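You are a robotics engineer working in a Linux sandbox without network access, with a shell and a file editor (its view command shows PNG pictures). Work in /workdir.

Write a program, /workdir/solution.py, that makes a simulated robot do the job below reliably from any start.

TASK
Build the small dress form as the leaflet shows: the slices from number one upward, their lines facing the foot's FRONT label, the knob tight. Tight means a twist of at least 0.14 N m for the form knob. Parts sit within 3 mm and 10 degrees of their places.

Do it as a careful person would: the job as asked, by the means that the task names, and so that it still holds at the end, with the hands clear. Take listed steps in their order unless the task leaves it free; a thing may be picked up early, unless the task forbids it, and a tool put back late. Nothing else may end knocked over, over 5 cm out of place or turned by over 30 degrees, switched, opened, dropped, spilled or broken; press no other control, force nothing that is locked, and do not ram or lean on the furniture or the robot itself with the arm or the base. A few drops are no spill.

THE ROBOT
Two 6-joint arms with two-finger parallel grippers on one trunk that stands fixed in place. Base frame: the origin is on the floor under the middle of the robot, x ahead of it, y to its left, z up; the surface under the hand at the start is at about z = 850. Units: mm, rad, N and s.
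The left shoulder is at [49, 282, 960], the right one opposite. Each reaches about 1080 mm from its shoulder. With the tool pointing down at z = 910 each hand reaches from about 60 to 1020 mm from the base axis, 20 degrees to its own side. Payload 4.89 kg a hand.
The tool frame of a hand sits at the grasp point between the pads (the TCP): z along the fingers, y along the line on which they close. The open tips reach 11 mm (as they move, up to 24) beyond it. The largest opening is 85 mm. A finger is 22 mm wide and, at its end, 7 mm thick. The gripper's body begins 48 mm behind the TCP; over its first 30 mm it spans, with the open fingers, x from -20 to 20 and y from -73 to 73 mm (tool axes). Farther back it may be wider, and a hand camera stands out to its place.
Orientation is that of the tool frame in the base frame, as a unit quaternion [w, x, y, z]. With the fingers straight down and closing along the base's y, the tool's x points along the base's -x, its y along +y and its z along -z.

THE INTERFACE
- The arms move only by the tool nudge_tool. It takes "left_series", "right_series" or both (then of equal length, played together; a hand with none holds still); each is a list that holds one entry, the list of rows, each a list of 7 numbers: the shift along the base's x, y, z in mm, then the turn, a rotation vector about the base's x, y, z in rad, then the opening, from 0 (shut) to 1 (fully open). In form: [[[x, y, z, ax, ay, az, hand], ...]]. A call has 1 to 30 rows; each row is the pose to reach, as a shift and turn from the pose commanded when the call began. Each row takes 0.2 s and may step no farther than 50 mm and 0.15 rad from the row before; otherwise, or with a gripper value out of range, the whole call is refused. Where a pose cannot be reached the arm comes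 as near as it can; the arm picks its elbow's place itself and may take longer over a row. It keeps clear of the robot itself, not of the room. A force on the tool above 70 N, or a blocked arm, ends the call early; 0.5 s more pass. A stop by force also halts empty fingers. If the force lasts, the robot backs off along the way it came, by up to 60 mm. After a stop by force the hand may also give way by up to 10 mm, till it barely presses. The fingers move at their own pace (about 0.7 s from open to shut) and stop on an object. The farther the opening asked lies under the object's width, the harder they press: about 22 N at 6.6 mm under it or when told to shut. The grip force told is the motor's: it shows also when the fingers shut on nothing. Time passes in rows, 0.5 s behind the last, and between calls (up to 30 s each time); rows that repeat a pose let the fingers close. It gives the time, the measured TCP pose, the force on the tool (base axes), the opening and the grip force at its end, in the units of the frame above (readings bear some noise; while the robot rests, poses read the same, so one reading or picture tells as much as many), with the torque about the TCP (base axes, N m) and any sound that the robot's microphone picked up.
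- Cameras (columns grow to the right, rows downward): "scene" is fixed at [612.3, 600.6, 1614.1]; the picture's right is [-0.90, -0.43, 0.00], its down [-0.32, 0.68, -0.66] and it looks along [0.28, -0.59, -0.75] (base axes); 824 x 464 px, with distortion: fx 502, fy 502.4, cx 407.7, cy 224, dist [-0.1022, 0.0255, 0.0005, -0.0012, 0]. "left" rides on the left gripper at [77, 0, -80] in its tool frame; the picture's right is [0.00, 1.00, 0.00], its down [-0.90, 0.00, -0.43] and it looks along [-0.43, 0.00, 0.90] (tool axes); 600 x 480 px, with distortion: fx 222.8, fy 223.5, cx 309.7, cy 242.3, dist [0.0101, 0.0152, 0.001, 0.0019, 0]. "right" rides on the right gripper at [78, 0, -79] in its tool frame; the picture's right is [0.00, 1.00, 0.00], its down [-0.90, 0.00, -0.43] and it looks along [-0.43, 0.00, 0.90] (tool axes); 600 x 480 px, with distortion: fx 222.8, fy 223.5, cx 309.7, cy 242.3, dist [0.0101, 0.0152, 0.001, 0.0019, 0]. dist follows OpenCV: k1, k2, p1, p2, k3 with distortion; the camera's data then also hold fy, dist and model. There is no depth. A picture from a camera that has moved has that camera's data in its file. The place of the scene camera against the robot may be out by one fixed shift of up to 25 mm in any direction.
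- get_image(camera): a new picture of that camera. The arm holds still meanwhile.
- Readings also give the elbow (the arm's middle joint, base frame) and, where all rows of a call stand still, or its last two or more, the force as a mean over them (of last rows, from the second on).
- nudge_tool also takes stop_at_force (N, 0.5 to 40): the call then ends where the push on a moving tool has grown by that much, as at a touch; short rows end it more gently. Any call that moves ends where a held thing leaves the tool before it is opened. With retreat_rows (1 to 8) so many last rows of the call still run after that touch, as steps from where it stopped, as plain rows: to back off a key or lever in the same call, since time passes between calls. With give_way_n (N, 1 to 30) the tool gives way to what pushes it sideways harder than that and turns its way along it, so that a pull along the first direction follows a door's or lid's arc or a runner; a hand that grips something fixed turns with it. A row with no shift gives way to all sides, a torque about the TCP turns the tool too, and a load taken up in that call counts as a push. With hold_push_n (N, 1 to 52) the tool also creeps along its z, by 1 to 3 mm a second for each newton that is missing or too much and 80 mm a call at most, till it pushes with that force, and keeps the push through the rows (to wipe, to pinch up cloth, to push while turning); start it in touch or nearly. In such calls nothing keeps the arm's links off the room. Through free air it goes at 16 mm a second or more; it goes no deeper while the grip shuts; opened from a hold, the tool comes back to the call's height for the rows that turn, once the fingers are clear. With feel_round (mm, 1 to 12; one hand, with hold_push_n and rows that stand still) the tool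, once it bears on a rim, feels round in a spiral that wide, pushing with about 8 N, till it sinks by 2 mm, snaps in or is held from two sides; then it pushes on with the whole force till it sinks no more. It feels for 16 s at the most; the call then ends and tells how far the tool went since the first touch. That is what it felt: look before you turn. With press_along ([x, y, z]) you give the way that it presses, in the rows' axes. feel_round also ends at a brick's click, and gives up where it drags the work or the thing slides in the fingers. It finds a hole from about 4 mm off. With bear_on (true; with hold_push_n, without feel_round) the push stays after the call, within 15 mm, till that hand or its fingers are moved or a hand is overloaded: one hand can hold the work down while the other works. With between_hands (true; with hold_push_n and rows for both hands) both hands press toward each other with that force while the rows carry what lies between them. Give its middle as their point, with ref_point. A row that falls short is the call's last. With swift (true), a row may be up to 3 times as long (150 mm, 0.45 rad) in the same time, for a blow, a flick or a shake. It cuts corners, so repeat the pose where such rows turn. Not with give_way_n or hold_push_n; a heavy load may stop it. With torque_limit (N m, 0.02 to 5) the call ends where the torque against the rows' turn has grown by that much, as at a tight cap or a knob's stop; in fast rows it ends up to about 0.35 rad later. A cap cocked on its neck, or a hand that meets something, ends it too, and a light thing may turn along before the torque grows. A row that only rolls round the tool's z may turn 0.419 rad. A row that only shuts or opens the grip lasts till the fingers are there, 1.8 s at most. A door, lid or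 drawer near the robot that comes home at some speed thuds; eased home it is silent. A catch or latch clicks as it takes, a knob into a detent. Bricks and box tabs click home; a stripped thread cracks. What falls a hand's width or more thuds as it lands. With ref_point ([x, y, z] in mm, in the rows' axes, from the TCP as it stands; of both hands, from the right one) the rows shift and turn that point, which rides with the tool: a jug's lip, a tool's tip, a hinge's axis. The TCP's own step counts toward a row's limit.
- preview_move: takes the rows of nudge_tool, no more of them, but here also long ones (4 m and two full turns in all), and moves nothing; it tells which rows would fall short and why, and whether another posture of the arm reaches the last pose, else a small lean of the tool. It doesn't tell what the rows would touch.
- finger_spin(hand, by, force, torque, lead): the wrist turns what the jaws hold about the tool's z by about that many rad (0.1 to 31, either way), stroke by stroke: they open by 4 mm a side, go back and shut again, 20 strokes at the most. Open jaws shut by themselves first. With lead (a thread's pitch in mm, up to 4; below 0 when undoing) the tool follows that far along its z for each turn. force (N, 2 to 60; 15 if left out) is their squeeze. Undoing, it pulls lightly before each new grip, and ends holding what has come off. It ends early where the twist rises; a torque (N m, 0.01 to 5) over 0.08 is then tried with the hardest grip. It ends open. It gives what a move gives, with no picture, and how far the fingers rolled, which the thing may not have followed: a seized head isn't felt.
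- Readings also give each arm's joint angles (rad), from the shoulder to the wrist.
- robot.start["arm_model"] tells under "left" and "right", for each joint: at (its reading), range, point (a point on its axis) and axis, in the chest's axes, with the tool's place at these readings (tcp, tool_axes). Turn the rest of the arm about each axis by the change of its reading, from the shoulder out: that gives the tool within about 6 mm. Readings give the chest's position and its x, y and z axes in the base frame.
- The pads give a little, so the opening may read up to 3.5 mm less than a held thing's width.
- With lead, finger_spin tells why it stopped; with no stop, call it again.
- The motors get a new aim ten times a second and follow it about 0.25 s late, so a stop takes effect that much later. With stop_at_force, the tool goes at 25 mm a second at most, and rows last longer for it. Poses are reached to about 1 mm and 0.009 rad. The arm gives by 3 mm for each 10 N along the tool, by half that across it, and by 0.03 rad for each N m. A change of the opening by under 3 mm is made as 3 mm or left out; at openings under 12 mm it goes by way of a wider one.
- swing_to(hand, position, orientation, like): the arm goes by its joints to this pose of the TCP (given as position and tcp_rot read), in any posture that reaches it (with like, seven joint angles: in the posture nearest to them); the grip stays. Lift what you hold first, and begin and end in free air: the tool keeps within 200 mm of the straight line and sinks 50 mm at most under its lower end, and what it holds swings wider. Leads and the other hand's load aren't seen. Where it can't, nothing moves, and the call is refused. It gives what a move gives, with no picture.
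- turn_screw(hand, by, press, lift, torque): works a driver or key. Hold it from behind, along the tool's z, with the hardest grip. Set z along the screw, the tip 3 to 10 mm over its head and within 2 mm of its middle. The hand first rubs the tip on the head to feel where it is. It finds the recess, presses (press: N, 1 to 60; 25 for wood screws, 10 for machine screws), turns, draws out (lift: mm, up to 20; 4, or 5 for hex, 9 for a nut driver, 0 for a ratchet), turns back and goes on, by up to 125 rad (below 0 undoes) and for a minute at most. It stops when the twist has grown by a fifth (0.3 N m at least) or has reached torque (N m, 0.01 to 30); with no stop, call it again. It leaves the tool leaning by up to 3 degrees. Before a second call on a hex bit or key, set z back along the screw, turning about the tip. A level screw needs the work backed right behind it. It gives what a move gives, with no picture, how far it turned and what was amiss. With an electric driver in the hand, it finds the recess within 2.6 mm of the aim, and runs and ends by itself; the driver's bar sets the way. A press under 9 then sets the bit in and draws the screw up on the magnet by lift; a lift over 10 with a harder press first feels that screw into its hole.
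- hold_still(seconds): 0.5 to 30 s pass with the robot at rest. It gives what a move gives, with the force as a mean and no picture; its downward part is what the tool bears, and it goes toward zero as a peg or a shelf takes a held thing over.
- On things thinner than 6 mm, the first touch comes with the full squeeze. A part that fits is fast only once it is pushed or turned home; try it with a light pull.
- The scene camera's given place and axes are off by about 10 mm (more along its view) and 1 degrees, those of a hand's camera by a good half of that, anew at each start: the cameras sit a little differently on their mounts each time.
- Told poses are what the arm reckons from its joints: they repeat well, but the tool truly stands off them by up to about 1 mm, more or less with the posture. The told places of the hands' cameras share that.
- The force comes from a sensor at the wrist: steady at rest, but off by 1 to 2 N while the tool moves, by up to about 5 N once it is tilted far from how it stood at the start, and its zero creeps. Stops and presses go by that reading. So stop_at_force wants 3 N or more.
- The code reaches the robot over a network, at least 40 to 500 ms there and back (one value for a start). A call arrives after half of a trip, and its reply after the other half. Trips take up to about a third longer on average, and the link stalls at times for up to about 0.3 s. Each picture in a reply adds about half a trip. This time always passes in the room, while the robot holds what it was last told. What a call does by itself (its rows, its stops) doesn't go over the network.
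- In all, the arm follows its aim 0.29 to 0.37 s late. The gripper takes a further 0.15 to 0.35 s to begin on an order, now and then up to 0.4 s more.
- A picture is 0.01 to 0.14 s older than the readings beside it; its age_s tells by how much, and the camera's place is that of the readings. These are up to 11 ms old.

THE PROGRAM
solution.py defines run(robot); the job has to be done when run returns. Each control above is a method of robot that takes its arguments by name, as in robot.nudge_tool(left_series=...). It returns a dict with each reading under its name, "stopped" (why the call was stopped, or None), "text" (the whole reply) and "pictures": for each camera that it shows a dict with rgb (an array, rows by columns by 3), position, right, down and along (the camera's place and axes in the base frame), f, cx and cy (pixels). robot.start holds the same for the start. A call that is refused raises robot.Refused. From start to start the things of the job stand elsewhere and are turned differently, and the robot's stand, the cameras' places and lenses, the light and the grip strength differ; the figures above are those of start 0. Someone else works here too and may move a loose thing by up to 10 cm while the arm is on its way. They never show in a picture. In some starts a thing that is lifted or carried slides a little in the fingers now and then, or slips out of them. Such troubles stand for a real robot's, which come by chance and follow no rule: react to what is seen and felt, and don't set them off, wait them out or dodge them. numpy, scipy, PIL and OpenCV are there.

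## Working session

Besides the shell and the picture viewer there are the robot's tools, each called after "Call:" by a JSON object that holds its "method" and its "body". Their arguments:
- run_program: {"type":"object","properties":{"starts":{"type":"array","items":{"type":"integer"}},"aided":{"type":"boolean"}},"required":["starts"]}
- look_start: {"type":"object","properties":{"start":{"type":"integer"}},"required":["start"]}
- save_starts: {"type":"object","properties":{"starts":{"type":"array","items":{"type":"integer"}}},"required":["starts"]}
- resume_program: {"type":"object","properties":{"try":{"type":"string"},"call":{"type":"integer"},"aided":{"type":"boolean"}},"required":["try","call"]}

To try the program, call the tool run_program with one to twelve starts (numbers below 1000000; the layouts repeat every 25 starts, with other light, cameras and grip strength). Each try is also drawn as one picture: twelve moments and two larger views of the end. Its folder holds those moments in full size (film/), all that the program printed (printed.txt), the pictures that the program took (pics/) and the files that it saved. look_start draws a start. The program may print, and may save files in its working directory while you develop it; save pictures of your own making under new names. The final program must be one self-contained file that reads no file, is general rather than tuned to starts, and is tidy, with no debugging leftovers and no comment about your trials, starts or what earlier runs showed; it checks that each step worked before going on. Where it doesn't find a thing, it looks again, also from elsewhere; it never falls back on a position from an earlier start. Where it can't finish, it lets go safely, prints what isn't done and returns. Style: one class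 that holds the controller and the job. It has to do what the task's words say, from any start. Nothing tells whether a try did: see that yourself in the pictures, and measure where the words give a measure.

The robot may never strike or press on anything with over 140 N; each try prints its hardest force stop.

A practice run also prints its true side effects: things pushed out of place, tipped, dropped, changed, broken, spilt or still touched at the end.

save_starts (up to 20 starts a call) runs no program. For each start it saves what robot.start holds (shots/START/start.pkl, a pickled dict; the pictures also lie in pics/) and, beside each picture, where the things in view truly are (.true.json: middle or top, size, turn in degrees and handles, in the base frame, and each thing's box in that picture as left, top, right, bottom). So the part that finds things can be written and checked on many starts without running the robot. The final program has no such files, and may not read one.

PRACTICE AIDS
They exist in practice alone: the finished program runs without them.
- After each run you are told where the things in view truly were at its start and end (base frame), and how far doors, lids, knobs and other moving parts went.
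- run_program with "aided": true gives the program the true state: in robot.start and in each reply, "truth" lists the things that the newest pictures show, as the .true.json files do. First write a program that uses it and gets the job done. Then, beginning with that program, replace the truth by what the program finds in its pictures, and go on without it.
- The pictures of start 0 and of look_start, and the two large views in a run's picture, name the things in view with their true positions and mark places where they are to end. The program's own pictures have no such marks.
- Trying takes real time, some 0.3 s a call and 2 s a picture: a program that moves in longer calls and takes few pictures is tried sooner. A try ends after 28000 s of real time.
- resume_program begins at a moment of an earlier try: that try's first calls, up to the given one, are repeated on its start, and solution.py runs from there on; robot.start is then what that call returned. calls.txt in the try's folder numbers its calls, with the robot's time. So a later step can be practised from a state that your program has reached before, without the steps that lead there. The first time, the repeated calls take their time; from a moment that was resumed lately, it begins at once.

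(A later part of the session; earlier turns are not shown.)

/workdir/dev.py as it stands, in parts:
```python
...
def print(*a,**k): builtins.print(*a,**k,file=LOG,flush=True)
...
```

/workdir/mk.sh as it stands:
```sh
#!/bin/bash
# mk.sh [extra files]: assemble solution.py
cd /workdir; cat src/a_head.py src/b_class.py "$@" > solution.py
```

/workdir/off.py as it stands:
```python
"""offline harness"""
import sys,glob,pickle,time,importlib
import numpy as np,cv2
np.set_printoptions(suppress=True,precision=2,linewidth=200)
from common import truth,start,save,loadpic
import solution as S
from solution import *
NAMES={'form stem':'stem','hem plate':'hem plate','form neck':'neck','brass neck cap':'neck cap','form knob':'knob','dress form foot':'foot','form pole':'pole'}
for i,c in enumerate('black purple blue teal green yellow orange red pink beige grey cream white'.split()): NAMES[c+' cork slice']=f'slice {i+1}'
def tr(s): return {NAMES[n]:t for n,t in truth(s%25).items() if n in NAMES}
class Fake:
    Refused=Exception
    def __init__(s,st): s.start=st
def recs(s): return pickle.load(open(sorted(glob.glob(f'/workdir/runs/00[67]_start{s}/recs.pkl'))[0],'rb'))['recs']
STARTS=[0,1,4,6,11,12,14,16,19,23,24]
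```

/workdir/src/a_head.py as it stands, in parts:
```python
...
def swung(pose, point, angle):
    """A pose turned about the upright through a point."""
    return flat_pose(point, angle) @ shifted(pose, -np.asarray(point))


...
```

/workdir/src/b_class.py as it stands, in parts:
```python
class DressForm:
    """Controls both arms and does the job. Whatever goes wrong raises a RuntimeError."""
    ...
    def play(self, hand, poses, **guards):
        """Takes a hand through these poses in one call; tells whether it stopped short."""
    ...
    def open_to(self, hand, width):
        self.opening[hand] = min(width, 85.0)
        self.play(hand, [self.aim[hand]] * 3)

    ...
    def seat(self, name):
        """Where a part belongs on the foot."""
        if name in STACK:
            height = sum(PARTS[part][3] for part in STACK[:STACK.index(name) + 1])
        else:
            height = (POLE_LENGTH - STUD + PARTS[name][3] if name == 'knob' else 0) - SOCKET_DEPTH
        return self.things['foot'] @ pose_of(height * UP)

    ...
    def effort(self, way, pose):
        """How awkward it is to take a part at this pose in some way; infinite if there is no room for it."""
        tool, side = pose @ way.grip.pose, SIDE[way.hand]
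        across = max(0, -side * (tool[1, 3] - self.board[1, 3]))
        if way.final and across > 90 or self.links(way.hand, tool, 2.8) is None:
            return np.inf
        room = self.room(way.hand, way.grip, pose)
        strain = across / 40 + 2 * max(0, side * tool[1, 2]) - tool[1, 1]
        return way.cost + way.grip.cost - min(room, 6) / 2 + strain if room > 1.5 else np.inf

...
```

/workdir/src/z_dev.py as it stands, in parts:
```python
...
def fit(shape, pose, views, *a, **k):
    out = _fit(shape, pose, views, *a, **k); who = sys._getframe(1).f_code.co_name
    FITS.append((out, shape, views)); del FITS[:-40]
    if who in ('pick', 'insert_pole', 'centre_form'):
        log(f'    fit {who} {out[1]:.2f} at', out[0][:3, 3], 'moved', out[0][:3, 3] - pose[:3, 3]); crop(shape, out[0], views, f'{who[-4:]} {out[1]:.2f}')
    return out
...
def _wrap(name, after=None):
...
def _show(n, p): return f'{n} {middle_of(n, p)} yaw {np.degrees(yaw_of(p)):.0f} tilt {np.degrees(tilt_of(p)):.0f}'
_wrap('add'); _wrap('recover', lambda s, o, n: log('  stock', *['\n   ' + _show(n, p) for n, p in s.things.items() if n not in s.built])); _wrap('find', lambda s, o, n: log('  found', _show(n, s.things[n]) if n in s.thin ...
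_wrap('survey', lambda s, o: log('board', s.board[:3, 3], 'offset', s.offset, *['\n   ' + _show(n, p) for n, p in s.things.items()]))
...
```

```bash
cd /workdir && sed -i 's/way.final and across > 90 or/way.final and across > 160 or/; s/strain = across \/ 40 +/strain = across \/ 30 +/' src/b_class.py && ./mk.sh; OMP_NUM_THREADS=1 timeout 570 python3 dry.py 8 22 15 14 3 9 | sed 's/views16 pole:r30//; s/ knob:r-42//; s/worker one add//g'
```

```text
8 17s 415c  hem plate:l55n (route 3 3s) s2:l25> s2:r55 s4:l25> s4:l60 (route 4 1s) s8:l25> s8:l60 REACH left [ 856. -118. 1162.] [ 0.   -0.87 -0.5 ]  thread s9:r48 s10:l60 REACH left [ 855. -120. 1161.] [ 0.   -0.87 -0.5 ]  thread s11:r48 s12:l0> s12:l60 s13:r0> neck:r55 neck cap:r40> (route 3 1s) neck cap:l55 views9
22 16s 357c  stem:r55 (route 4 1s) (route 2 4s) hem plate:l55 (route 3 2s) (route 3 2s) neck:r48 neck cap:l55 views10
15 14s 354c  (route 3 2s) hem plate:l55 (route 3 2s) s13:r48 neck:r55 neck cap:l55 views10
14 15s 380c  stem:l-35> hem plate:l55 (route 3 4s) s4:l0> s8:l25> neck:r55 neck cap:r55 views8
3 14s 383c  stem:l25> hem plate:r55 (route 3 2s) s5:r25>[2s] s7:r48 neck:r25> neck:r55 neck cap:l55 views10
9 16s 379c  hem plate:r55 (route 2 1s) s1:r0> s5:l55 (route 3 4s) s10:l25> s13:r0> neck:r48 neck cap:l55 views8
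```

```bash
cd /workdir && python3 - <<'E'
z=open('src/z_dev.py').read()
z=z.replace("if who in ('pick', 'insert_pole', 'centre_form'):","if who in ('pick', 'insert_pole', 'tighten'):")
z=z.replace("_wrap('add');","_wrap('steady'); _wrap('add');")
open('src/z_dev.py','w').write(z)
E
cat > src/x2.py <<'E'
_sd = DressForm.screw_down
def screw_down(job, h, seat):
    ok = _sd(job, h, seat)
    if ok:
        start = job.aim[h]; job.open_to(h, 0)
        for k in range(1, 6):
            job.play(h, [swung(start, seat[:3, 3], -0.12 * (k - 1 + s / 4)) for s in (1, 2, 3, 4, 4, 4)])
        job.open_to(h, 42)
    return ok
DressForm.screw_down = screw_down
E
./mk.sh src/z_dev.py src/x2.py; python3 -c "import solution"
```

```text
(no output)
```

Call:
{"method": "run_program", "body": {"starts": [101,102,104,106,108,111,112,114,119,121,122,124]}}

```text
start 101: the program ran to its end; ended at 1573 s after 667 calls; force stops 0; side effects: none; picture: runs/026_start101/film.png
truly, at the start (base frame, mm): form pole middle [729.0, -86.0, 875.0], turned 0.0 degrees; form stem middle [989.0, 68.0, 860.0], turned -81.0 degrees; hem plate middle [721.0, 107.0, 864.0], turned -1.0 degrees; black cork slice middle [821.0, -338.0, 865.0], turned -90.0 degrees; purple cork slice middle [911.0, 178.0, 865.0], turned -90.0 degrees; blue cork slice middle [822.0, -454.0, 865.0], turned -90.0 degrees; teal cork slice middle [926.0, 296.0, 865.0], turned 28.0 degrees; green cork slice middle [821.0, -233.0, 865.0], turned -54.0 degrees; yellow cork slice middle [730.0, 178.0, 865.0], turned -90.0 degrees; orange cork slice middle [748.0, -429.0, 865.0], turned 75.0 degrees; red cork slice middle [730.0, 294.0, 865.0], turned -90.0 degrees; pink cork slice middle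 [903.0, -454.0, 865.0], turned -90.0 degrees; beige cork slice middle [817.0, 178.0, 865.0], turned -90.0 degrees; grey cork slice middle [732.0, -338.0, 865.0], turned -90.0 degrees; cream cork slice middle [834.0, 290.0, 865.0], turned -74.0 degrees; white cork slice middle [903.0, -368.0, 865.0], turned 35.0 degrees
truly, at the end (base frame, mm): form pole middle [855.0, -80.0, 1001.0], turned 87.0 degrees; hem plate middle [855.0, -80.0, 918.0], turned -92.0 degrees; black cork slice middle [856.0, -80.0, 929.0], turned -92.0 degrees; purple cork slice middle [858.0, -80.0, 942.0], turned -92.0 degrees; blue cork slice middle [857.0, -80.0, 955.0], turned -92.0 degrees; teal cork slice middle [855.0, -80.0, 968.0], turned -92.0 degrees; green cork slice middle [854.0, -80.0, 981.0], turned -92.0 degrees; yellow cork slice middle [853.0, -80.0, 994.0], turned -92.0 degrees; orange cork slice middle [854.0, -80.0, 1007.0], turned -92.0 degrees; red cork slice middle [853.0, -80.0, 1019.0], turned -92.0 degrees; pink cork slice middle [851.0, -80.0, 1032.0], turned -93.0 degrees; beige cork slice middle [852.0, -80.0, 1045.0], turned -92.0 degrees; grey cork slice middle [855.0, -81.0, 1058.0], turned -92.0 degrees; cream cork slice middle [856.0, -80.0, 1071.0], turned -92.0 degrees; white cork slice middle [856.0, -81.0, 1084.0], turned -92.0 degrees; form neck middle [855.0, -81.0, 1098.0], turned -92.0 degrees
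the fingers missed the neck
the dress form is built
calls 667 real 4412 built 19

start 102: the program ran to its end; ended at 2150 s after 782 calls; force stops 0; side effects: none; picture: runs/026_start102/film.png
truly, at the start (base frame, mm): form pole middle [679.0, -136.0, 875.0], turned 0.0 degrees; form stem middle [934.0, 103.0, 860.0], turned 8.0 degrees; hem plate middle [659.0, -119.0, 864.0], turned 149.0 degrees; black cork slice middle [771.0, -388.0, 865.0], turned -90.0 degrees; purple cork slice middle [861.0, 128.0, 865.0], turned -90.0 degrees; blue cork slice middle [772.0, -504.0, 865.0], turned -90.0 degrees; teal cork slice middle [858.0, 244.0, 865.0], turned -90.0 degrees; green cork slice middle [769.0, -272.0, 865.0], turned -90.0 degrees; yellow cork slice middle [670.0, 121.0, 865.0], turned 20.0 degrees; orange cork slice middle [680.0, -482.0, 865.0], turned -173.0 degrees; red cork slice middle [680.0, 244.0, 865.0], turned -90.0 degrees; pink cork slice middle [853.0, -504.0, 865.0], turned -90.0 degrees; beige cork slice middle [767.0, 128.0, 865.0], turned -90.0 degrees; grey cork slice middle [669.0, -369.0, 865.0], turned 153.0 degrees; cream cork slice middle [771.0, 244.0, 865.0], turned -90.0 degrees; white cork slice middle [850.0, -359.0, 865.0], turned -38.0 degrees
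truly, at the end (base frame, mm): hem plate middle [799.0, -133.0, 918.0], turned 75.0 degrees; black cork slice middle [800.0, -134.0, 929.0], turned -105.0 degrees; purple cork slice middle [802.0, -134.0, 942.0], turned -106.0 degrees; blue cork slice middle [801.0, -134.0, 955.0], turned -106.0 degrees; teal cork slice middle [799.0, -133.0, 968.0], turned -106.0 degrees; green cork slice middle [798.0, -133.0, 981.0], turned -106.0 degrees; yellow cork slice middle [797.0, -133.0, 994.0], turned -106.0 degrees; orange cork slice middle [797.0, -133.0, 1007.0], turned -106.0 degrees; red cork slice middle [797.0, -132.0, 1019.0], turned -106.0 degrees; pink cork slice middle [794.0, -132.0, 1032.0], turned -106.0 degrees; beige cork slice middle [796.0, -132.0, 1045.0], turned -106.0 degrees; grey cork slice middle [799.0, -133.0, 1058.0], turned -106.0 degrees; cream cork slice middle [800.0, -133.0, 1071.0], turned -106.0 degrees; white cork slice middle [799.0, -133.0, 1084.0], turned -106.0 degrees; form neck middle [799.0, -133.0, 1098.0], turned 74.0 degrees; brass neck cap middle [799.0, -133.0, 1111.0], turned -107.0 degrees
the slice 7 slipped out of the fingers
the knob is not tight on its seat
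the knob lies where no hand can take it
the knob lies where no hand can take it
the knob lies where no hand can take it
not done: knob
calls 782 real 5022 built 18

start 104: the program ran to its end; ended at 720 s after 288 calls; force stops 0; side effects: none; picture: runs/026_start104/film.png
truly, at the start (base frame, mm): form pole middle [679.0, -36.0, 875.0], turned 0.0 degrees; form stem middle [893.0, 133.0, 869.0], turned 164.0 degrees; hem plate middle [669.0, 92.0, 864.0], turned -174.0 degrees; black cork slice middle [771.0, -288.0, 865.0], turned -90.0 degrees; purple cork slice middle [861.0, 228.0, 865.0], turned -90.0 degrees; blue cork slice middle [772.0, -404.0, 865.0], turned -90.0 degrees; teal cork slice middle [858.0, 344.0, 865.0], turned -90.0 degrees; green cork slice middle [769.0, -172.0, 865.0], turned -90.0 degrees; yellow cork slice middle [680.0, 228.0, 865.0], turned -90.0 degrees; orange cork slice middle [680.0, -404.0, 865.0], turned -90.0 degrees; red cork slice middle [693.0, 354.0, 865.0], turned 164.0 degrees; pink cork slice middle [853.0, -404.0, 865.0], turned -90.0 degrees; beige cork slice middle [767.0, 228.0, 865.0], turned -90.0 degrees; grey cork slice middle [682.0, -288.0, 865.0], turned -90.0 degrees; cream cork slice middle [771.0, 344.0, 865.0], turned -90.0 degrees; white cork slice middle [858.0, -288.0, 865.0], turned -90.0 degrees
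truly, at the end (base frame, mm): form pole middle [805.0, -30.0, 1001.0], turned 90.0 degrees; form stem middle [805.0, -29.0, 903.0], turned -90.0 degrees; hem plate middle [669.0, 92.0, 864.0], turned -174.0 degrees; black cork slice middle [793.0, -268.0, 865.0], turned -91.0 degrees; purple cork slice middle [861.0, 228.0, 865.0], turned -90.0 degrees; blue cork slice middle [772.0, -404.0, 865.0], turned -90.0 degrees; teal cork slice middle [858.0, 344.0, 865.0], turned -90.0 degrees; green cork slice middle [769.0, -172.0, 865.0], turned -90.0 degrees; yellow cork slice middle [680.0, 228.0, 865.0], turned -90.0 degrees; orange cork slice middle [680.0, -404.0, 865.0], turned -90.0 degrees; red cork slice middle [693.0, 354.0, 865.0], turned 164.0 degrees; pink cork slice middle [853.0, -404.0, 865.0], turned -90.0 degrees; beige cork slice middle [767.0, 228.0, 865.0], turned -90.0 degrees; grey cork slice middle [682.0, -288.0, 865.0], turned -90.0 degrees; cream cork slice middle [771.0, 344.0, 865.0], turned -90.0 degrees; white cork slice middle [858.0, -288.0, 865.0], turned -90.0 degrees
the fingers met something beside the hem plate
the fingers met something beside the hem plate
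the fingers met something beside the hem plate
the fingers met something beside the hem plate
not done: hem plate, slice 1, slice 2, slice 3, slice 4, slice 5, slice 6, slice 7, slice 8, slice 9, slice 10, slice 11, slice 12, slice 13, neck, neck cap, knob
calls 288 real 876 built 2

start 106: the program ran to its end; ended at 1333 s after 571 calls; force stops 0; side effects: form knob is still touched; picture: runs/026_start106/film.png
truly, at the start (base frame, mm): form pole middle [679.0, 64.0, 875.0], turned 0.0 degrees; form stem middle [932.0, 213.0, 860.0], turned 175.0 degrees; hem plate middle [667.0, 61.0, 864.0], turned -134.0 degrees; black cork slice middle [771.0, -188.0, 865.0], turned -90.0 degrees; purple cork slice middle [861.0, 328.0, 865.0], turned -90.0 degrees; blue cork slice middle [772.0, -304.0, 865.0], turned -90.0 degrees; teal cork slice middle [858.0, 444.0, 865.0], turned -90.0 degrees; green cork slice middle [769.0, -72.0, 865.0], turned -90.0 degrees; yellow cork slice middle [680.0, 328.0, 865.0], turned -90.0 degrees; orange cork slice middle [680.0, -304.0, 865.0], turned -90.0 degrees; red cork slice middle [668.0, 435.0, 865.0], turned -47.0 degrees; pink cork slice middle [853.0, -304.0, 865.0], turned -90.0 degrees; beige cork slice middle [767.0, 328.0, 865.0], turned -90.0 degrees; grey cork slice middle [682.0, -188.0, 865.0], turned -90.0 degrees; cream cork slice middle [769.0, 461.0, 865.0], turned 47.0 degrees; white cork slice middle [856.0, -218.0, 865.0], turned 139.0 degrees
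truly, at the end (base frame, mm): form pole middle [806.0, 69.0, 1001.0], turned 87.0 degrees; hem plate middle [805.0, 69.0, 918.0], turned -95.0 degrees; black cork slice middle [806.0, 69.0, 929.0], turned -95.0 degrees; purple cork slice middle [808.0, 69.0, 942.0], turned -95.0 degrees; blue cork slice middle [807.0, 69.0, 955.0], turned -95.0 degrees; teal cork slice middle [806.0, 69.0, 968.0], turned -95.0 degrees; green cork slice middle [804.0, 69.0, 981.0], turned -95.0 degrees; yellow cork slice middle [804.0, 69.0, 994.0], turned -96.0 degrees; orange cork slice middle [804.0, 68.0, 1007.0], turned -94.0 degrees; red cork slice middle [804.0, 69.0, 1020.0], turned -94.0 degrees; pink cork slice middle [801.0, 68.0, 1032.0], turned -93.0 degrees; beige cork slice middle [803.0, 68.0, 1045.0], turned -93.0 degrees; grey cork slice middle [806.0, 68.0, 1058.0], turned -93.0 degrees; cream cork slice middle [807.0, 68.0, 1071.0], turned -93.0 degrees; white cork slice middle [806.0, 67.0, 1084.0], turned -93.0 degrees; form neck middle [806.0, 67.0, 1098.0], turned -93.0 degrees
the slice 11 slipped out of the fingers
the knob has shifted in the fingers
the knob has shifted in the fingers
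row 1 steps farther than a row can; nothing moved
the right hand finds no free way
the right hand finds no free way
the right hand finds no free way
the right hand finds no free way
the right hand finds no free way
the right hand finds no free way
not done: knob
calls 570 real 2570 built 18

start 108: the program ran to its end; ended at 1587 s after 686 calls; force stops 0; side effects: none; picture: runs/026_start108/film.png
truly, at the start (base frame, mm): form pole middle [729.0, -136.0, 875.0], turned 0.0 degrees; form stem middle [939.0, 47.0, 869.0], turned 62.0 degrees; hem plate middle [849.0, 44.0, 864.0], turned -177.0 degrees; black cork slice middle [821.0, -388.0, 865.0], turned -90.0 degrees; purple cork slice middle [911.0, 128.0, 865.0], turned -90.0 degrees; blue cork slice middle [822.0, -504.0, 865.0], turned -90.0 degrees; teal cork slice middle [908.0, 244.0, 865.0], turned -90.0 degrees; green cork slice middle [819.0, -272.0, 865.0], turned -90.0 degrees; yellow cork slice middle [723.0, 123.0, 865.0], turned 118.0 degrees; orange cork slice middle [730.0, -504.0, 865.0], turned -90.0 degrees; red cork slice middle [730.0, 244.0, 865.0], turned -90.0 degrees; pink cork slice middle [903.0, -504.0, 865.0], turned -90.0 degrees; beige cork slice middle [817.0, 128.0, 865.0], turned -90.0 degrees; grey cork slice middle [726.0, -401.0, 865.0], turned 7.0 degrees; cream cork slice middle [822.0, 261.0, 865.0], turned -173.0 degrees; white cork slice middle [897.0, -402.0, 865.0], turned -47.0 degrees
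truly, at the end (base frame, mm): form pole middle [855.0, -130.0, 1001.0], turned 88.0 degrees; hem plate middle [855.0, -130.0, 918.0], turned 88.0 degrees; black cork slice middle [856.0, -130.0, 929.0], turned -92.0 degrees; purple cork slice middle [857.0, -130.0, 942.0], turned -92.0 degrees; blue cork slice middle [856.0, -131.0, 955.0], turned -93.0 degrees; teal cork slice middle [855.0, -130.0, 968.0], turned -93.0 degrees; green cork slice middle [854.0, -130.0, 981.0], turned -93.0 degrees; yellow cork slice middle [853.0, -130.0, 994.0], turned -93.0 degrees; orange cork slice middle [853.0, -130.0, 1007.0], turned -93.0 degrees; red cork slice middle [853.0, -130.0, 1019.0], turned -93.0 degrees; pink cork slice middle [850.0, -130.0, 1032.0], turned -93.0 degrees; beige cork slice middle [852.0, -130.0, 1045.0], turned -93.0 degrees; grey cork slice middle [854.0, -130.0, 1058.0], turned -93.0 degrees; cream cork slice middle [856.0, -130.0, 1071.0], turned -93.0 degrees; white cork slice middle [855.0, -130.0, 1084.0], turned -93.0 degrees; form neck middle [855.0, -130.0, 1098.0], turned 87.0 degrees
the fingers missed the neck cap
the dress form is built
calls 686 real 4328 built 19

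start 111: the program ran to its end; ended at 1420 s after 550 calls; force stops 0; side effects: none; picture: runs/026_start111/film.png
truly, at the start (base frame, mm): form pole middle [679.0, -36.0, 875.0], turned 0.0 degrees; form stem middle [917.0, 96.0, 860.0], turned 165.0 degrees; hem plate middle [686.0, 405.0, 863.0], turned -83.0 degrees; black cork slice middle [771.0, -288.0, 865.0], turned -90.0 degrees; purple cork slice middle [861.0, 228.0, 865.0], turned -90.0 degrees; blue cork slice middle [772.0, -404.0, 865.0], turned -90.0 degrees; teal cork slice middle [858.0, 344.0, 865.0], turned -90.0 degrees; green cork slice middle [769.0, -172.0, 865.0], turned -90.0 degrees; yellow cork slice middle [680.0, 228.0, 865.0], turned -90.0 degrees; orange cork slice middle [680.0, -404.0, 865.0], turned -90.0 degrees; red cork slice middle [678.0, 322.0, 865.0], turned -2.0 degrees; pink cork slice middle [860.0, -390.0, 865.0], turned -132.0 degrees; beige cork slice middle [767.0, 228.0, 865.0], turned -90.0 degrees; grey cork slice middle [669.0, -274.0, 865.0], turned 75.0 degrees; cream cork slice middle [771.0, 344.0, 865.0], turned -90.0 degrees; white cork slice middle [858.0, -288.0, 865.0], turned -90.0 degrees
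truly, at the end (base frame, mm): form pole middle [805.0, -30.0, 1001.0], turned 87.0 degrees; form stem middle [805.0, -30.0, 903.0], turned 90.0 degrees; hem plate middle [805.0, -30.0, 918.0], turned 87.0 degrees; black cork slice middle [806.0, -30.0, 929.0], turned -93.0 degrees; purple cork slice middle [808.0, -30.0, 942.0], turned -93.0 degrees; blue cork slice middle [806.0, -30.0, 955.0], turned -93.0 degrees; teal cork slice middle [805.0, -30.0, 968.0], turned -94.0 degrees; green cork slice middle [804.0, -29.0, 981.0], turned -94.0 degrees; yellow cork slice middle [804.0, -30.0, 994.0], turned -94.0 degrees; orange cork slice middle [803.0, -30.0, 1007.0], turned -94.0 degrees; red cork slice middle [803.0, -30.0, 1019.0], turned -94.0 degrees; pink cork slice middle [800.0, -29.0, 1032.0], turned -94.0 degrees; beige cork slice middle [802.0, -29.0, 1045.0], turned -94.0 degrees; grey cork slice middle [805.0, -30.0, 1058.0], turned -94.0 degrees; cream cork slice middle [806.0, -30.0, 1071.0], turned -93.0 degrees; white cork slice middle [805.0, -30.0, 1084.0], turned -93.0 degrees
the dress form is built
calls 550 real 4456 built 19

start 112: the program ran to its end; ended at 1987 s after 887 calls; force stops 0; side effects: none; picture: runs/026_start112/film.png
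truly, at the start (base frame, mm): form pole middle [729.0, -86.0, 875.0], turned 0.0 degrees; form stem middle [973.0, 142.0, 860.0], turned 51.0 degrees; hem plate middle [718.0, 51.0, 864.0], turned -28.0 degrees; black cork slice middle [821.0, -338.0, 865.0], turned -90.0 degrees; purple cork slice middle [894.0, 179.0, 865.0], turned 92.0 degrees; blue cork slice middle [822.0, -454.0, 865.0], turned -90.0 degrees; teal cork slice middle [908.0, 294.0, 865.0], turned -90.0 degrees; green cork slice middle [819.0, -222.0, 865.0], turned -90.0 degrees; yellow cork slice middle [730.0, 178.0, 865.0], turned -90.0 degrees; orange cork slice middle [746.0, -439.0, 865.0], turned -68.0 degrees; red cork slice middle [730.0, 294.0, 865.0], turned -90.0 degrees; pink cork slice middle [903.0, -454.0, 865.0], turned -90.0 degrees; beige cork slice middle [817.0, 178.0, 865.0], turned -90.0 degrees; grey cork slice middle [732.0, -338.0, 865.0], turned -90.0 degrees; cream cork slice middle [821.0, 294.0, 865.0], turned -90.0 degrees; white cork slice middle [900.0, -314.0, 865.0], turned 48.0 degrees
truly, at the end (base frame, mm): hem plate middle [855.0, -80.0, 918.0], turned 90.0 degrees; black cork slice middle [856.0, -80.0, 929.0], turned -90.0 degrees; purple cork slice middle [858.0, -80.0, 942.0], turned -90.0 degrees; blue cork slice middle [857.0, -80.0, 955.0], turned -90.0 degrees; teal cork slice middle [855.0, -80.0, 968.0], turned -90.0 degrees; green cork slice middle [854.0, -80.0, 981.0], turned -90.0 degrees; yellow cork slice middle [854.0, -80.0, 994.0], turned -90.0 degrees; orange cork slice middle [853.0, -80.0, 1007.0], turned -91.0 degrees; red cork slice middle [853.0, -80.0, 1019.0], turned -91.0 degrees; pink cork slice middle [850.0, -80.0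, 1032.0], turned -91.0 degrees; beige cork slice middle [852.0, -80.0, 1045.0], turned -91.0 degrees; grey cork slice middle [855.0, -80.0, 1058.0], turned -91.0 degrees; cream cork slice middle [856.0, -80.0, 1071.0], turned -91.0 degrees; white cork slice middle [855.0, -80.0, 1084.0], turned -91.0 degrees; form neck middle [855.0, -80.0, 1098.0], turned -91.0 degrees; brass neck cap middle [855.0, -80.0, 1111.0], turned -91.0 degrees
the neck cap slipped out of the fingers
the neck cap lies where no hand can take it
the knob is not tight on its seat
the knob could not be taken
the knob lies where no hand can take it
the knob lies where no hand can take it
not done: knob
calls 887 real 3464 built 18

start 114: the program ran to its end; ended at 2608 s after 1080 calls; force stops 0; side effects: none; picture: runs/026_start114/film.png
truly, at the start (base frame, mm): form pole middle [729.0, -36.0, 875.0], turned 0.0 degrees; form stem middle [976.0, 93.0, 864.0], turned -92.0 degrees; hem plate middle [810.0, 88.0, 864.0], turned -144.0 degrees; black cork slice middle [821.0, -288.0, 865.0], turned -90.0 degrees; purple cork slice middle [911.0, 228.0, 865.0], turned -90.0 degrees; blue cork slice middle [822.0, -404.0, 865.0], turned -90.0 degrees; teal cork slice middle [904.0, 359.0, 865.0], turned -130.0 degrees; green cork slice middle [819.0, -172.0, 865.0], turned -90.0 degrees; yellow cork slice middle [730.0, 228.0, 865.0], turned -90.0 degrees; orange cork slice middle [730.0, -404.0, 865.0], turned -90.0 degrees; red cork slice middle [747.0, 354.0, 865.0], turned 10.0 degrees; pink cork slice middle [903.0, -404.0, 865.0], turned -90.0 degrees; beige cork slice middle [817.0, 228.0, 865.0], turned -90.0 degrees; grey cork slice middle [732.0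, -288.0, 865.0], turned -90.0 degrees; cream cork slice middle [821.0, 344.0, 865.0], turned -90.0 degrees; white cork slice middle [908.0, -288.0, 865.0], turned -90.0 degrees
truly, at the end (base frame, mm): hem plate middle [852.0, -37.0, 918.0], turned 81.0 degrees; black cork slice middle [853.0, -37.0, 929.0], turned -100.0 degrees; purple cork slice middle [854.0, -38.0, 942.0], turned -100.0 degrees; blue cork slice middle [854.0, -37.0, 955.0], turned -100.0 degrees; teal cork slice middle [852.0, -37.0, 968.0], turned -100.0 degrees; green cork slice middle [851.0, -37.0, 981.0], turned -101.0 degrees; yellow cork slice middle [850.0, -37.0, 994.0], turned -101.0 degrees; orange cork slice middle [850.0, -37.0, 1007.0], turned -101.0 degrees; red cork slice middle [849.0, -37.0, 1019.0], turned -101.0 degrees; pink cork slice middle [847.0, -36.0, 1032.0], turned -101.0 degrees; beige cork slice middle [849.0, -37.0, 1045.0], turned -101.0 degrees; grey cork slice middle [852.0, -37.0, 1058.0], turned -101.0 degrees; cream cork slice middle [853.0, -38.0, 1071.0], turned -101.0 degrees; white cork slice middle [852.0, -37.0, 1084.0], turned -101.0 degrees; form neck middle [852.0, -37.0, 1098.0], turned -101.0 degrees; brass neck cap middle [852.0, -37.0, 1111.0], turned 79.0 degrees
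the stem would not go over the pole
the knob is not tight on its seat
the knob could not be taken
the knob lies where no hand can take it
the knob could not be taken
not done: knob
calls 1080 real 5159 built 18

start 119: the program ran to its end; ended at 1438 s after 569 calls; force stops 0; side effects: none; picture: runs/026_start119/film.png
truly, at the start (base frame, mm): form pole middle [729.0, 14.0, 875.0], turned 0.0 degrees; form stem middle [908.0, 190.0, 869.0], turned -90.0 degrees; hem plate middle [812.0, 197.0, 864.0], turned 70.0 degrees; black cork slice middle [821.0, -238.0, 865.0], turned -90.0 degrees; purple cork slice middle [897.0, 290.0, 865.0], turned 88.0 degrees; blue cork slice middle [822.0, -354.0, 865.0], turned -90.0 degrees; teal cork slice middle [908.0, 394.0, 865.0], turned -90.0 degrees; green cork slice middle [827.0, -140.0, 865.0], turned 70.0 degrees; yellow cork slice middle [730.0, 278.0, 865.0], turned -90.0 degrees; orange cork slice middle [730.0, -354.0, 865.0], turned -90.0 degrees; red cork slice middle [741.0, 397.0, 865.0], turned -130.0 degrees; pink cork slice middle [903.0, -354.0, 865.0], turned -90.0 degrees; beige cork slice middle [814.0, 302.0, 865.0], turned -177.0 degrees; grey cork slice middle [732.0, -238.0, 865.0], turned -90.0 degrees; cream cork slice middle [821.0, 394.0, 865.0], turned -90.0 degrees; white cork slice middle [916.0, -250.0, 865.0], turned 176.0 degrees
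truly, at the end (base frame, mm): form pole middle [856.0, 20.0, 1001.0], turned 86.0 degrees; hem plate middle [855.0, 20.0, 918.0], turned 87.0 degrees; black cork slice middle [857.0, 20.0, 929.0], turned -93.0 degrees; purple cork slice middle [858.0, 20.0, 942.0], turned -93.0 degrees; blue cork slice middle [857.0, 20.0, 955.0], turned -93.0 degrees; teal cork slice middle [855.0, 20.0, 968.0], turned -94.0 degrees; green cork slice middle [855.0, 20.0, 981.0], turned -94.0 degrees; yellow cork slice middle [854.0, 20.0, 994.0], turned -94.0 degrees; orange cork slice middle [854.0, 20.0, 1007.0], turned -94.0 degrees; red cork slice middle [853.0, 20.0, 1019.0], turned -94.0 degrees; pink cork slice middle [851.0, 20.0, 1032.0], turned -95.0 degrees; beige cork slice middle [852.0, 21.0, 1045.0], turned -94.0 degrees; grey cork slice middle [856.0, 20.0, 1058.0], turned -95.0 degrees; cream cork slice middle [856.0, 20.0, 1071.0], turned -95.0 degrees; white cork slice middle [857.0, 20.0, 1084.0], turned -95.0 degrees; form neck middle [856.0, 20.0, 1098.0], turned -95.0 degrees
the dress form is built
calls 569 real 4224 built 19

start 121: the program ran to its end; ended at 1907 s after 803 calls; force stops 0; side effects: none; picture: runs/026_start121/film.png
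truly, at the start (base frame, mm): form pole middle [679.0, 14.0, 875.0], turned 0.0 degrees; form stem middle [915.0, 194.0, 860.0], turned 133.0 degrees; hem plate middle [686.0, 134.0, 864.0], turned 15.0 degrees; black cork slice middle [771.0, -238.0, 865.0], turned -90.0 degrees; purple cork slice middle [861.0, 278.0, 865.0], turned -90.0 degrees; blue cork slice middle [772.0, -354.0, 865.0], turned -90.0 degrees; teal cork slice middle [858.0, 394.0, 865.0], turned -90.0 degrees; green cork slice middle [762.0, -104.0, 865.0], turned 76.0 degrees; yellow cork slice middle [679.0, 258.0, 865.0], turned 135.0 degrees; orange cork slice middle [680.0, -354.0, 865.0], turned -90.0 degrees; red cork slice middle [677.0, 414.0, 865.0], turned 157.0 degrees; pink cork slice middle [853.0, -354.0, 865.0], turned -90.0 degrees; beige cork slice middle [782.0, 276.0, 865.0], turned -97.0 degrees; grey cork slice middle [682.0, -238.0, 865.0], turned -90.0 degrees; cream cork slice middle [771.0, 394.0, 865.0], turned -90.0 degrees; white cork slice middle [858.0, -238.0, 865.0], turned -90.0 degrees
truly, at the end (base frame, mm): form stem middle [802.0, 14.0, 903.0], turned 81.0 degrees; hem plate middle [802.0, 14.0, 918.0], turned 81.0 degrees; black cork slice middle [803.0, 14.0, 929.0], turned -99.0 degrees; purple cork slice middle [804.0, 13.0, 942.0], turned -99.0 degrees; blue cork slice middle [804.0, 13.0, 955.0], turned -99.0 degrees; teal cork slice middle [802.0, 13.0, 968.0], turned -99.0 degrees; green cork slice middle [801.0, 14.0, 981.0], turned -99.0 degrees; yellow cork slice middle [800.0, 14.0, 994.0], turned -99.0 degrees; orange cork slice middle [800.0, 14.0, 1007.0], turned -99.0 degrees; red cork slice middle [799.0, 14.0, 1019.0], turned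 -99.0 degrees; pink cork slice middle [797.0, 14.0, 1032.0], turned -99.0 degrees; beige cork slice middle [798.0, 14.0, 1045.0], turned -99.0 degrees; grey cork slice middle [801.0, 14.0, 1058.0], turned -99.0 degrees; cream cork slice middle [802.0, 13.0, 1071.0], turned -99.0 degrees; white cork slice middle [802.0, 14.0, 1084.0], turned -99.0 degrees; form neck middle [801.0, 14.0, 1098.0], turned 81.0 degrees
the knob is not tight on its seat
the knob lies where no hand can take it
the knob lies where no hand can take it
the knob lies where no hand can take it
not done: knob
calls 803 real 5259 built 18

start 122: the program ran to its end; ended at 1686 s after 608 calls; force stops 0; side effects: none; picture: runs/026_start122/film.png
truly, at the start (base frame, mm): form pole middle [679.0, -86.0, 875.0], turned 0.0 degrees; form stem middle [854.0, 62.0, 869.0], turned 144.0 degrees; hem plate middle [750.0, 51.0, 864.0], turned 42.0 degrees; black cork slice middle [771.0, -338.0, 865.0], turned -90.0 degrees; purple cork slice middle [861.0, 178.0, 865.0], turned -90.0 degrees; blue cork slice middle [772.0, -454.0, 865.0], turned -90.0 degrees; teal cork slice middle [858.0, 294.0, 865.0], turned -90.0 degrees; green cork slice middle [769.0, -222.0, 865.0], turned -90.0 degrees; yellow cork slice middle [680.0, 178.0, 865.0], turned -90.0 degrees; orange cork slice middle [680.0, -454.0, 865.0], turned -90.0 degrees; red cork slice middle [680.0, 272.0, 865.0], turned 28.0 degrees; pink cork slice middle [853.0, -454.0, 865.0], turned -90.0 degrees; beige cork slice middle [767.0, 178.0, 865.0], turned -90.0 degrees; grey cork slice middle [672.0, -336.0, 865.0], turned 107.0 degrees; cream cork slice middle [771.0, 294.0, 865.0], turned -90.0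 degrees; white cork slice middle [858.0, -338.0, 865.0], turned -90.0 degrees
truly, at the end (base frame, mm): form pole middle [805.0, -81.0, 1001.0], turned 84.0 degrees; hem plate middle [805.0, -80.0, 918.0], turned -95.0 degrees; black cork slice middle [806.0, -80.0, 929.0], turned -95.0 degrees; purple cork slice middle [808.0, -81.0, 942.0], turned -95.0 degrees; blue cork slice middle [807.0, -81.0, 955.0], turned -95.0 degrees; teal cork slice middle [805.0, -80.0, 968.0], turned -95.0 degrees; green cork slice middle [804.0, -81.0, 981.0], turned -95.0 degrees; yellow cork slice middle [804.0, -80.0, 994.0], turned -96.0 degrees; orange cork slice middle [803.0, -81.0, 1007.0], turned -96.0 degrees; red cork slice middle [803.0, -81.0, 1019.0], turned -96.0 degrees; pink cork slice middle [800.0, -80.0, 1032.0], turned -96.0 degrees; beige cork slice middle [802.0, -80.0, 1045.0], turned -96.0 degrees; grey cork slice middle [805.0, -80.0, 1058.0], turned -96.0 degrees; cream cork slice middle [806.0, -80.0, 1071.0], turned -96.0 degrees; white cork slice middle [805.0, -80.0, 1084.0], turned -96.0 degrees; form neck middle [805.0, -80.0, 1098.0], turned -96.0 degrees
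the slice 11 slipped out of the fingers
the dress form is built
calls 608 real 4705 built 19

start 124: the program ran to its end; ended at 1287 s after 528 calls; force stops 0; side effects: none; picture: runs/026_start124/film.png
truly, at the start (base frame, mm): form pole middle [679.0, 14.0, 875.0], turned 0.0 degrees; form stem middle [947.0, 46.0, 860.0], turned 67.0 degrees; hem plate middle [741.0, 180.0, 864.0], turned -153.0 degrees; black cork slice middle [771.0, -238.0, 865.0], turned -90.0 degrees; purple cork slice middle [861.0, 278.0, 865.0], turned -90.0 degrees; blue cork slice middle [772.0, -354.0, 865.0], turned -90.0 degrees; teal cork slice middle [858.0, 394.0, 865.0], turned -90.0 degrees; green cork slice middle [787.0, -138.0, 865.0], turned -53.0 degrees; yellow cork slice middle [680.0, 278.0, 865.0], turned -90.0 degrees; orange cork slice middle [680.0, -354.0, 865.0], turned -90.0 degrees; red cork slice middle [680.0, 394.0, 865.0], turned -90.0 degrees; pink cork slice middle [853.0, -354.0, 865.0], turned -90.0 degrees; beige cork slice middle [767.0, 278.0, 865.0], turned -90.0 degrees; grey cork slice middle [682.0, -238.0, 865.0], turned -90.0 degrees; cream cork slice middle [771.0, 394.0, 865.0], turned -90.0 degrees; white cork slice middle [871.0, -231.0, 865.0], turned 68.0 degrees
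truly, at the end (base frame, mm): form pole middle [804.0, 19.0, 1001.0], turned 82.0 degrees; form stem middle [805.0, 19.0, 903.0], turned 85.0 degrees; hem plate middle [804.0, 19.0, 918.0], turned 84.0 degrees; black cork slice middle [806.0, 19.0, 929.0], turned -96.0 degrees; purple cork slice middle [807.0, 19.0, 942.0], turned -96.0 degrees; blue cork slice middle [806.0, 19.0, 955.0], turned -96.0 degrees; teal cork slice middle [805.0, 19.0, 968.0], turned -96.0 degrees; green cork slice middle [803.0, 19.0, 981.0], turned -97.0 degrees; yellow cork slice middle [803.0, 19.0, 994.0], turned -97.0 degrees; orange cork slice middle [803.0, 19.0, 1007.0], turned -97.0 degrees; red cork slice middle [802.0, 20.0, 1019.0], turned -97.0 degrees; pink cork slice middle [800.0, 20.0, 1032.0], turned -98.0 degrees; beige cork slice middle [801.0, 19.0, 1045.0], turned -97.0 degrees; grey cork slice middle [804.0, 19.0, 1058.0], turned -97.0 degrees; cream cork slice middle [805.0, 19.0, 1071.0], turned -98.0 degrees; white cork slice middle [805.0, 19.0, 1084.0], turned -98.0 degrees
the dress form is built
calls 528 real 4093 built 19
```

```bash
cd /workdir; cat > kn.py <<'E'
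import sys,re
for s in sys.argv[1:]:
    L=open(f'runs/{s}/log.txt').read().split('\n')
    i=next((k for k,l in enumerate(L) if l.startswith('== add knob')),None)
    if i is None: continue
    print('---',s); out=[]; 
    for l in L[i:]:
        m=re.match(r'\s+#(\d+) (\d+)s (\S+) ([lr]) \[(.*?)\] F \[(.*?)\] T \[(.*?)\] w ([\d.]+) ?(.*)',l)
        if l.startswith('== recover') and 'all' not in sys.argv: break
        if not m:
            if 'pic' not in l and l.strip() and not l.startswith('=='): print('  ',l.strip()[:110])
            continue
        who=m[3]; p=[float(x) for x in m[5].split()]
        if who.startswith('rise<start_knob') and p[2]<1162 : out.append(f'peck{p}')
        elif who.startswith('rise<steady'): out.append(f'steady z{p[2]} F{m[6].split()[2]}')
        elif who.startswith('screw_down') and float(m[8])<35:
            r=re.search(r'stopped in row (\d+)',m[9]); out.append(('S'+r[1] if r else '.')+(f'[{m[7].split(",")[2]}]' if r or '<screw_down<' not in who else '')+(' '+m[9][-90:] if ('sound' in m[9] or 'crack' in m[9] or 'heard' in m[9]) else '')+(f'w{m[8]}' if float(m[8])<22 else ''))
    print('  ',' '.join(out))
E
python3 kn.py 026_start{101,108,111,119,122,124,102,112,114,121,106}
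```

```text
--- 026_start101
   plan knob right lean -42 open 41.944332004203694 final
   load 0.82 [ 855.1  -81.6 1166.5] moved [-0.  -0.3 -0.5] turn [ 0.  0. -0.]
   load 1.0 [ 854.4  -81.5 1166.9] moved [-0.1  0.   0.2] turn [0. 0. 0.]
   top 0.7 [ 854.   -81.1 1125. ] off [-0.6 -0.1]
   fit tighten 0.87 at [ 854.4  -81.  1147. ] moved [-0.2 -0.  -0.5]
   peck[851.8, -90.0, 1155.5] steady z891.4 F1.2 steady z891.3 F5.6 . . . . . . . . S15[ 0.21] . . . . . . . . S14[ 0.11] . . . S19[ 0.19] S18[ 0.29] .[ 0.28] .[ 0.23] .[ 0.25] .[ 0.35] .[ 0.17]
--- 026_start108
   plan knob right lean -42 open 42.0 final
   load 0.88 [ 853.  -130.3 1166.4] moved [-0.9 -0.5 -0.5] turn [0. 0. 0.]
   load 0.85 [ 852.9 -129.7 1167. ] moved [-0.  0.  0.] turn [-0.  0. -0.]
   top 0.59 [ 853.5 -130.3 1125. ] off [-0.1 -0.5]
   fit tighten 0.88 at [ 852.8 -130.2 1145.9] moved [-0.7 -0.5 -1.6]
   peck[850.4, -138.8, 1155.3] steady z891.3 F-2. steady z891.3 F2.8 . . . . . . . . . . . . . . . . . . . . . . . . S24[ -0.19] S10[ -0.12] .[ -0.04] .[ -0.1] .[ 0.01] .[ -0.09] .[ -0.15]
--- 026_start111
   plan knob right lean -42 open 41.944332004203694 final
   load 0.73 [ 805.7  -28.9 1167. ] moved [-0.   0.1 -0.1] turn [0. 0. 0.]
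   load 0.75 [ 805.8  -28.1 1167.6] moved [-0.1  0.  -0.1] turn [-0.  0.  0.]
   top 0.74 [ 805.4  -29.  1125. ] off [-0.3  0. ]
   fit tighten 0.87 at [ 804.6  -29.3 1147.1] moved [-1.2 -0.3 -0.4]
   peck[802.2, -37.2, 1155.4] steady z891.0 F3.1 steady z890.9 F7.9 . . . . . . . . . . . . . . . . . . . . . . . . S4[ 0.07] S5[ 0.16] .[ 0.32] .[ 0.47] .[ 0.44] .[ 0.25] .[ 0.38]
--- 026_start119
   plan knob right lean -42 open 42.0 final
   load 0.85 [ 856.    21.  1166.9] moved [-0.1  0.  -0.2] turn [-0.  0.  0.]
   load 0.87 [ 855.8   20.1 1166.6] moved [ 0.1 -0.  -0.1] turn [-0.  0. -0.]
   top 0.72 [ 854.5   22.4 1125. ] off [-1.2  1.5]
   fit tighten 0.85 at [ 855.1   20.4 1147.2] moved [-0.6 -0.4 -0.3]
   peck[852.4, 13.5, 1155.6] steady z891.5 F0.1 steady z891.4 F5. . . . . . . . . . . . . . . . . . . . . . . . . . S4[ 0.06] S4[ 0.08] .[ 0.28] .[ 0.14] .[ 0.2] .[ 0.28] .[ 0.12]
--- 026_start122
   plan knob right lean -42 open 41.944332004203694 final
   load 0.75 [ 805.7  -80.3 1167.1] moved [-0.1 -0.  -0.2] turn [-0.  0. -0.]
   load 0.94 [ 804.9  -78.9 1167.5] moved [-0. -0.  0.] turn [ 0. -0. -0.]
   top 0.77 [ 806.  -79. 1125.] off [0.5 0.8]
   fit tighten 0.94 at [ 805.1  -80.6 1146.9] moved [-0.3 -0.8 -0.6]
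   peck[803.2, -88.0, 1155.2] steady z891.7 F1.3 steady z891.7 F6.4 . . . . . . . . . . . . . . . . . . . . . . . . S7[ -0.08] S4[ -0.15] .[ 0.07] .[ 0.12] .[ 0.01] .[ 0.15] .[ 0.23]
--- 026_start124
   plan knob right lean -42 open 42.0 final
   load 0.8 [ 805.5   19.9 1167.2] moved [ 0.1  0.2 -0.1] turn [ 0.  0. -0.]
   load 0.63 [ 806.    20.6 1167.2] moved [-0.  -0.  -0.3] turn [-0.  0.  0.]
   top 0.79 [ 804.1   20.2 1125. ] off [-1.1  0.1]
   fit tighten 0.89 at [ 804.6   19.2 1147. ] moved [-0.7 -0.9 -0.5]
   peck[801.6, 11.7, 1155.7] steady z892.0 F2.3 steady z891.9 F8. . . . . S30[ -0.07] . . . . . . . . . . . . . . . . . . . S29[ -0.02] S30[ -0.11] .[ 0.19] .[ 0.22] .[ 0.13] .[ 0.2] .[ 0.31]
--- 026_start102
   plan knob right lean -42 open 42.0 final
   load 0.77 [ 803.7 -128.2 1166.8] moved [-1.7  0.8 -0.2] turn [ 0.  0. -0.]
   load 0.83 [ 804.7 -127.8 1167.2] moved [ 0.  -0.  -0.1] turn [ 0.  0. -0.]
   top 0.71 [ 805.4 -130.1 1125. ] off [ 0.4 -1.4]
   fit tighten 0.30 at [ 804.8 -129.4 1146.6] moved [-0.2 -0.6 -0.9]
   !! TROUBLE the knob is not tight on its seat #605
   peck[802.9, -137.7, 1160.3] peck[802.3, -136.7, 1160.4] peck[803.4, -136.3, 1160.2] peck[803.9, -138.0, 1160.0] peck[801.6, -137.0, 1160.4] peck[802.3, -138.9, 1155.3] steady z891.8 F1.8 steady z891.7 F6.1 . . . . . . . . . . . . . . . . . . . . . . . . S8[ 0.19] S5[ 0.37] .[ 0.44] .[ 0.44] .[ 0.5] .[ 0.51] .[ 0.54]
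--- 026_start112
   plan knob right lean -42 open 42.0 final
   load 0.77 [ 855.   -79.5 1167. ] moved [-0.8  0.5 -0.6] turn [ 0.  0. -0.]
   load 0.94 [ 855.   -78.7 1167.7] moved [-0.   0.1  0.2] turn [ 0.  0. -0.]
   top 0.7 [ 854.1  -79.6 1125. ] off [-0.7  0.3]
   fit tighten 0.77 at [ 854.9  -79.3 1150.9] moved [0.1 0.6 3.4]
   !! TROUBLE the knob is not tight on its seat #605
   peck[851.0, -87.7, 1160.1] peck[850.1, -87.2, 1160.1] peck[851.1, -87.1, 1160.1] peck[852.2, -87.7, 1160.2] peck[850.0, -88.3, 1155.1] steady z891.3 F1.7 steady z891.2 F6.8 . . . S30[ 0.14] . . S30[ 0.07] S29[ 0.06] .[ 0.15] .[ 0.14] .[ 0.15] .[ 0.17] .[ 0.2]
--- 026_start114
   plan knob right lean -42 open 42.0 final
   load 0.84 [ 856.2  -28.2 1166.9] moved [ 0.8  0.5 -0.2] turn [-0.  0. -0.]
   load 0.9 [ 855.1  -31.  1167.8] moved [-0.9 -2.   0.8] turn [-0.  0. -0.]
   top 0.76 [ 854.5  -28.5 1125. ] off [-1.   0.8]
   fit tighten 0.21 at [ 855.4  -29.1 1145.4] moved [-0.   0.2 -2.1]
   !! TROUBLE the knob is not tight on its seat #687
   peck[853.3, -35.6, 1160.6] peck[852.7, -34.1, 1160.6] peck[854.5, -35.1, 1160.7] peck[851.6, -34.9, 1160.7] peck[852.4, -35.4, 1160.6] peck[853.6, -34.1, 1160.5] peck[855.5, -36.6, 1160.7] peck[853.6, -35.9, 1160.6] peck[852.2, -37.2, 1155.6] steady z891.7 F0.9 steady z891.6 F5.7 . . . . . . . . . . . . . . . . . . . . . . . . . S10[ 0.05] . S22[ -0.07]w0.0
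--- 026_start121
   plan knob right lean -42 open 41.944332004203694 final
   load 0.79 [ 804.3   22.  1165.7] moved [ 0.3  0.7 -0.7] turn [ 0.   0.  -0.1]
   load 0.94 [ 804.5   22.1 1167. ] moved [-0.1  0.1  0.1] turn [0. 0. 0.]
   top 0.55 [ 802.    21.6 1125. ] off [-1.9 -0. ]
   fit tighten 0.21 at [ 803.8   21.2 1145.2] moved [-0.1 -0.5 -2.3]
   !! TROUBLE the knob is not tight on its seat #590
   peck[800.3, 12.4, 1155.4] steady z890.7 F0.5 steady z890.6 F5.9 . . . . . . . . . . . . . . . . . . . . . . . . . . . . S30[ -0.2] . . S5[ -0.33] . S21[ -0.38]w0.0
--- 026_start106
   plan knob right lean -42 open 41.944332004203694 final
   !! TROUBLE the knob has shifted in the fingers #482
   
```

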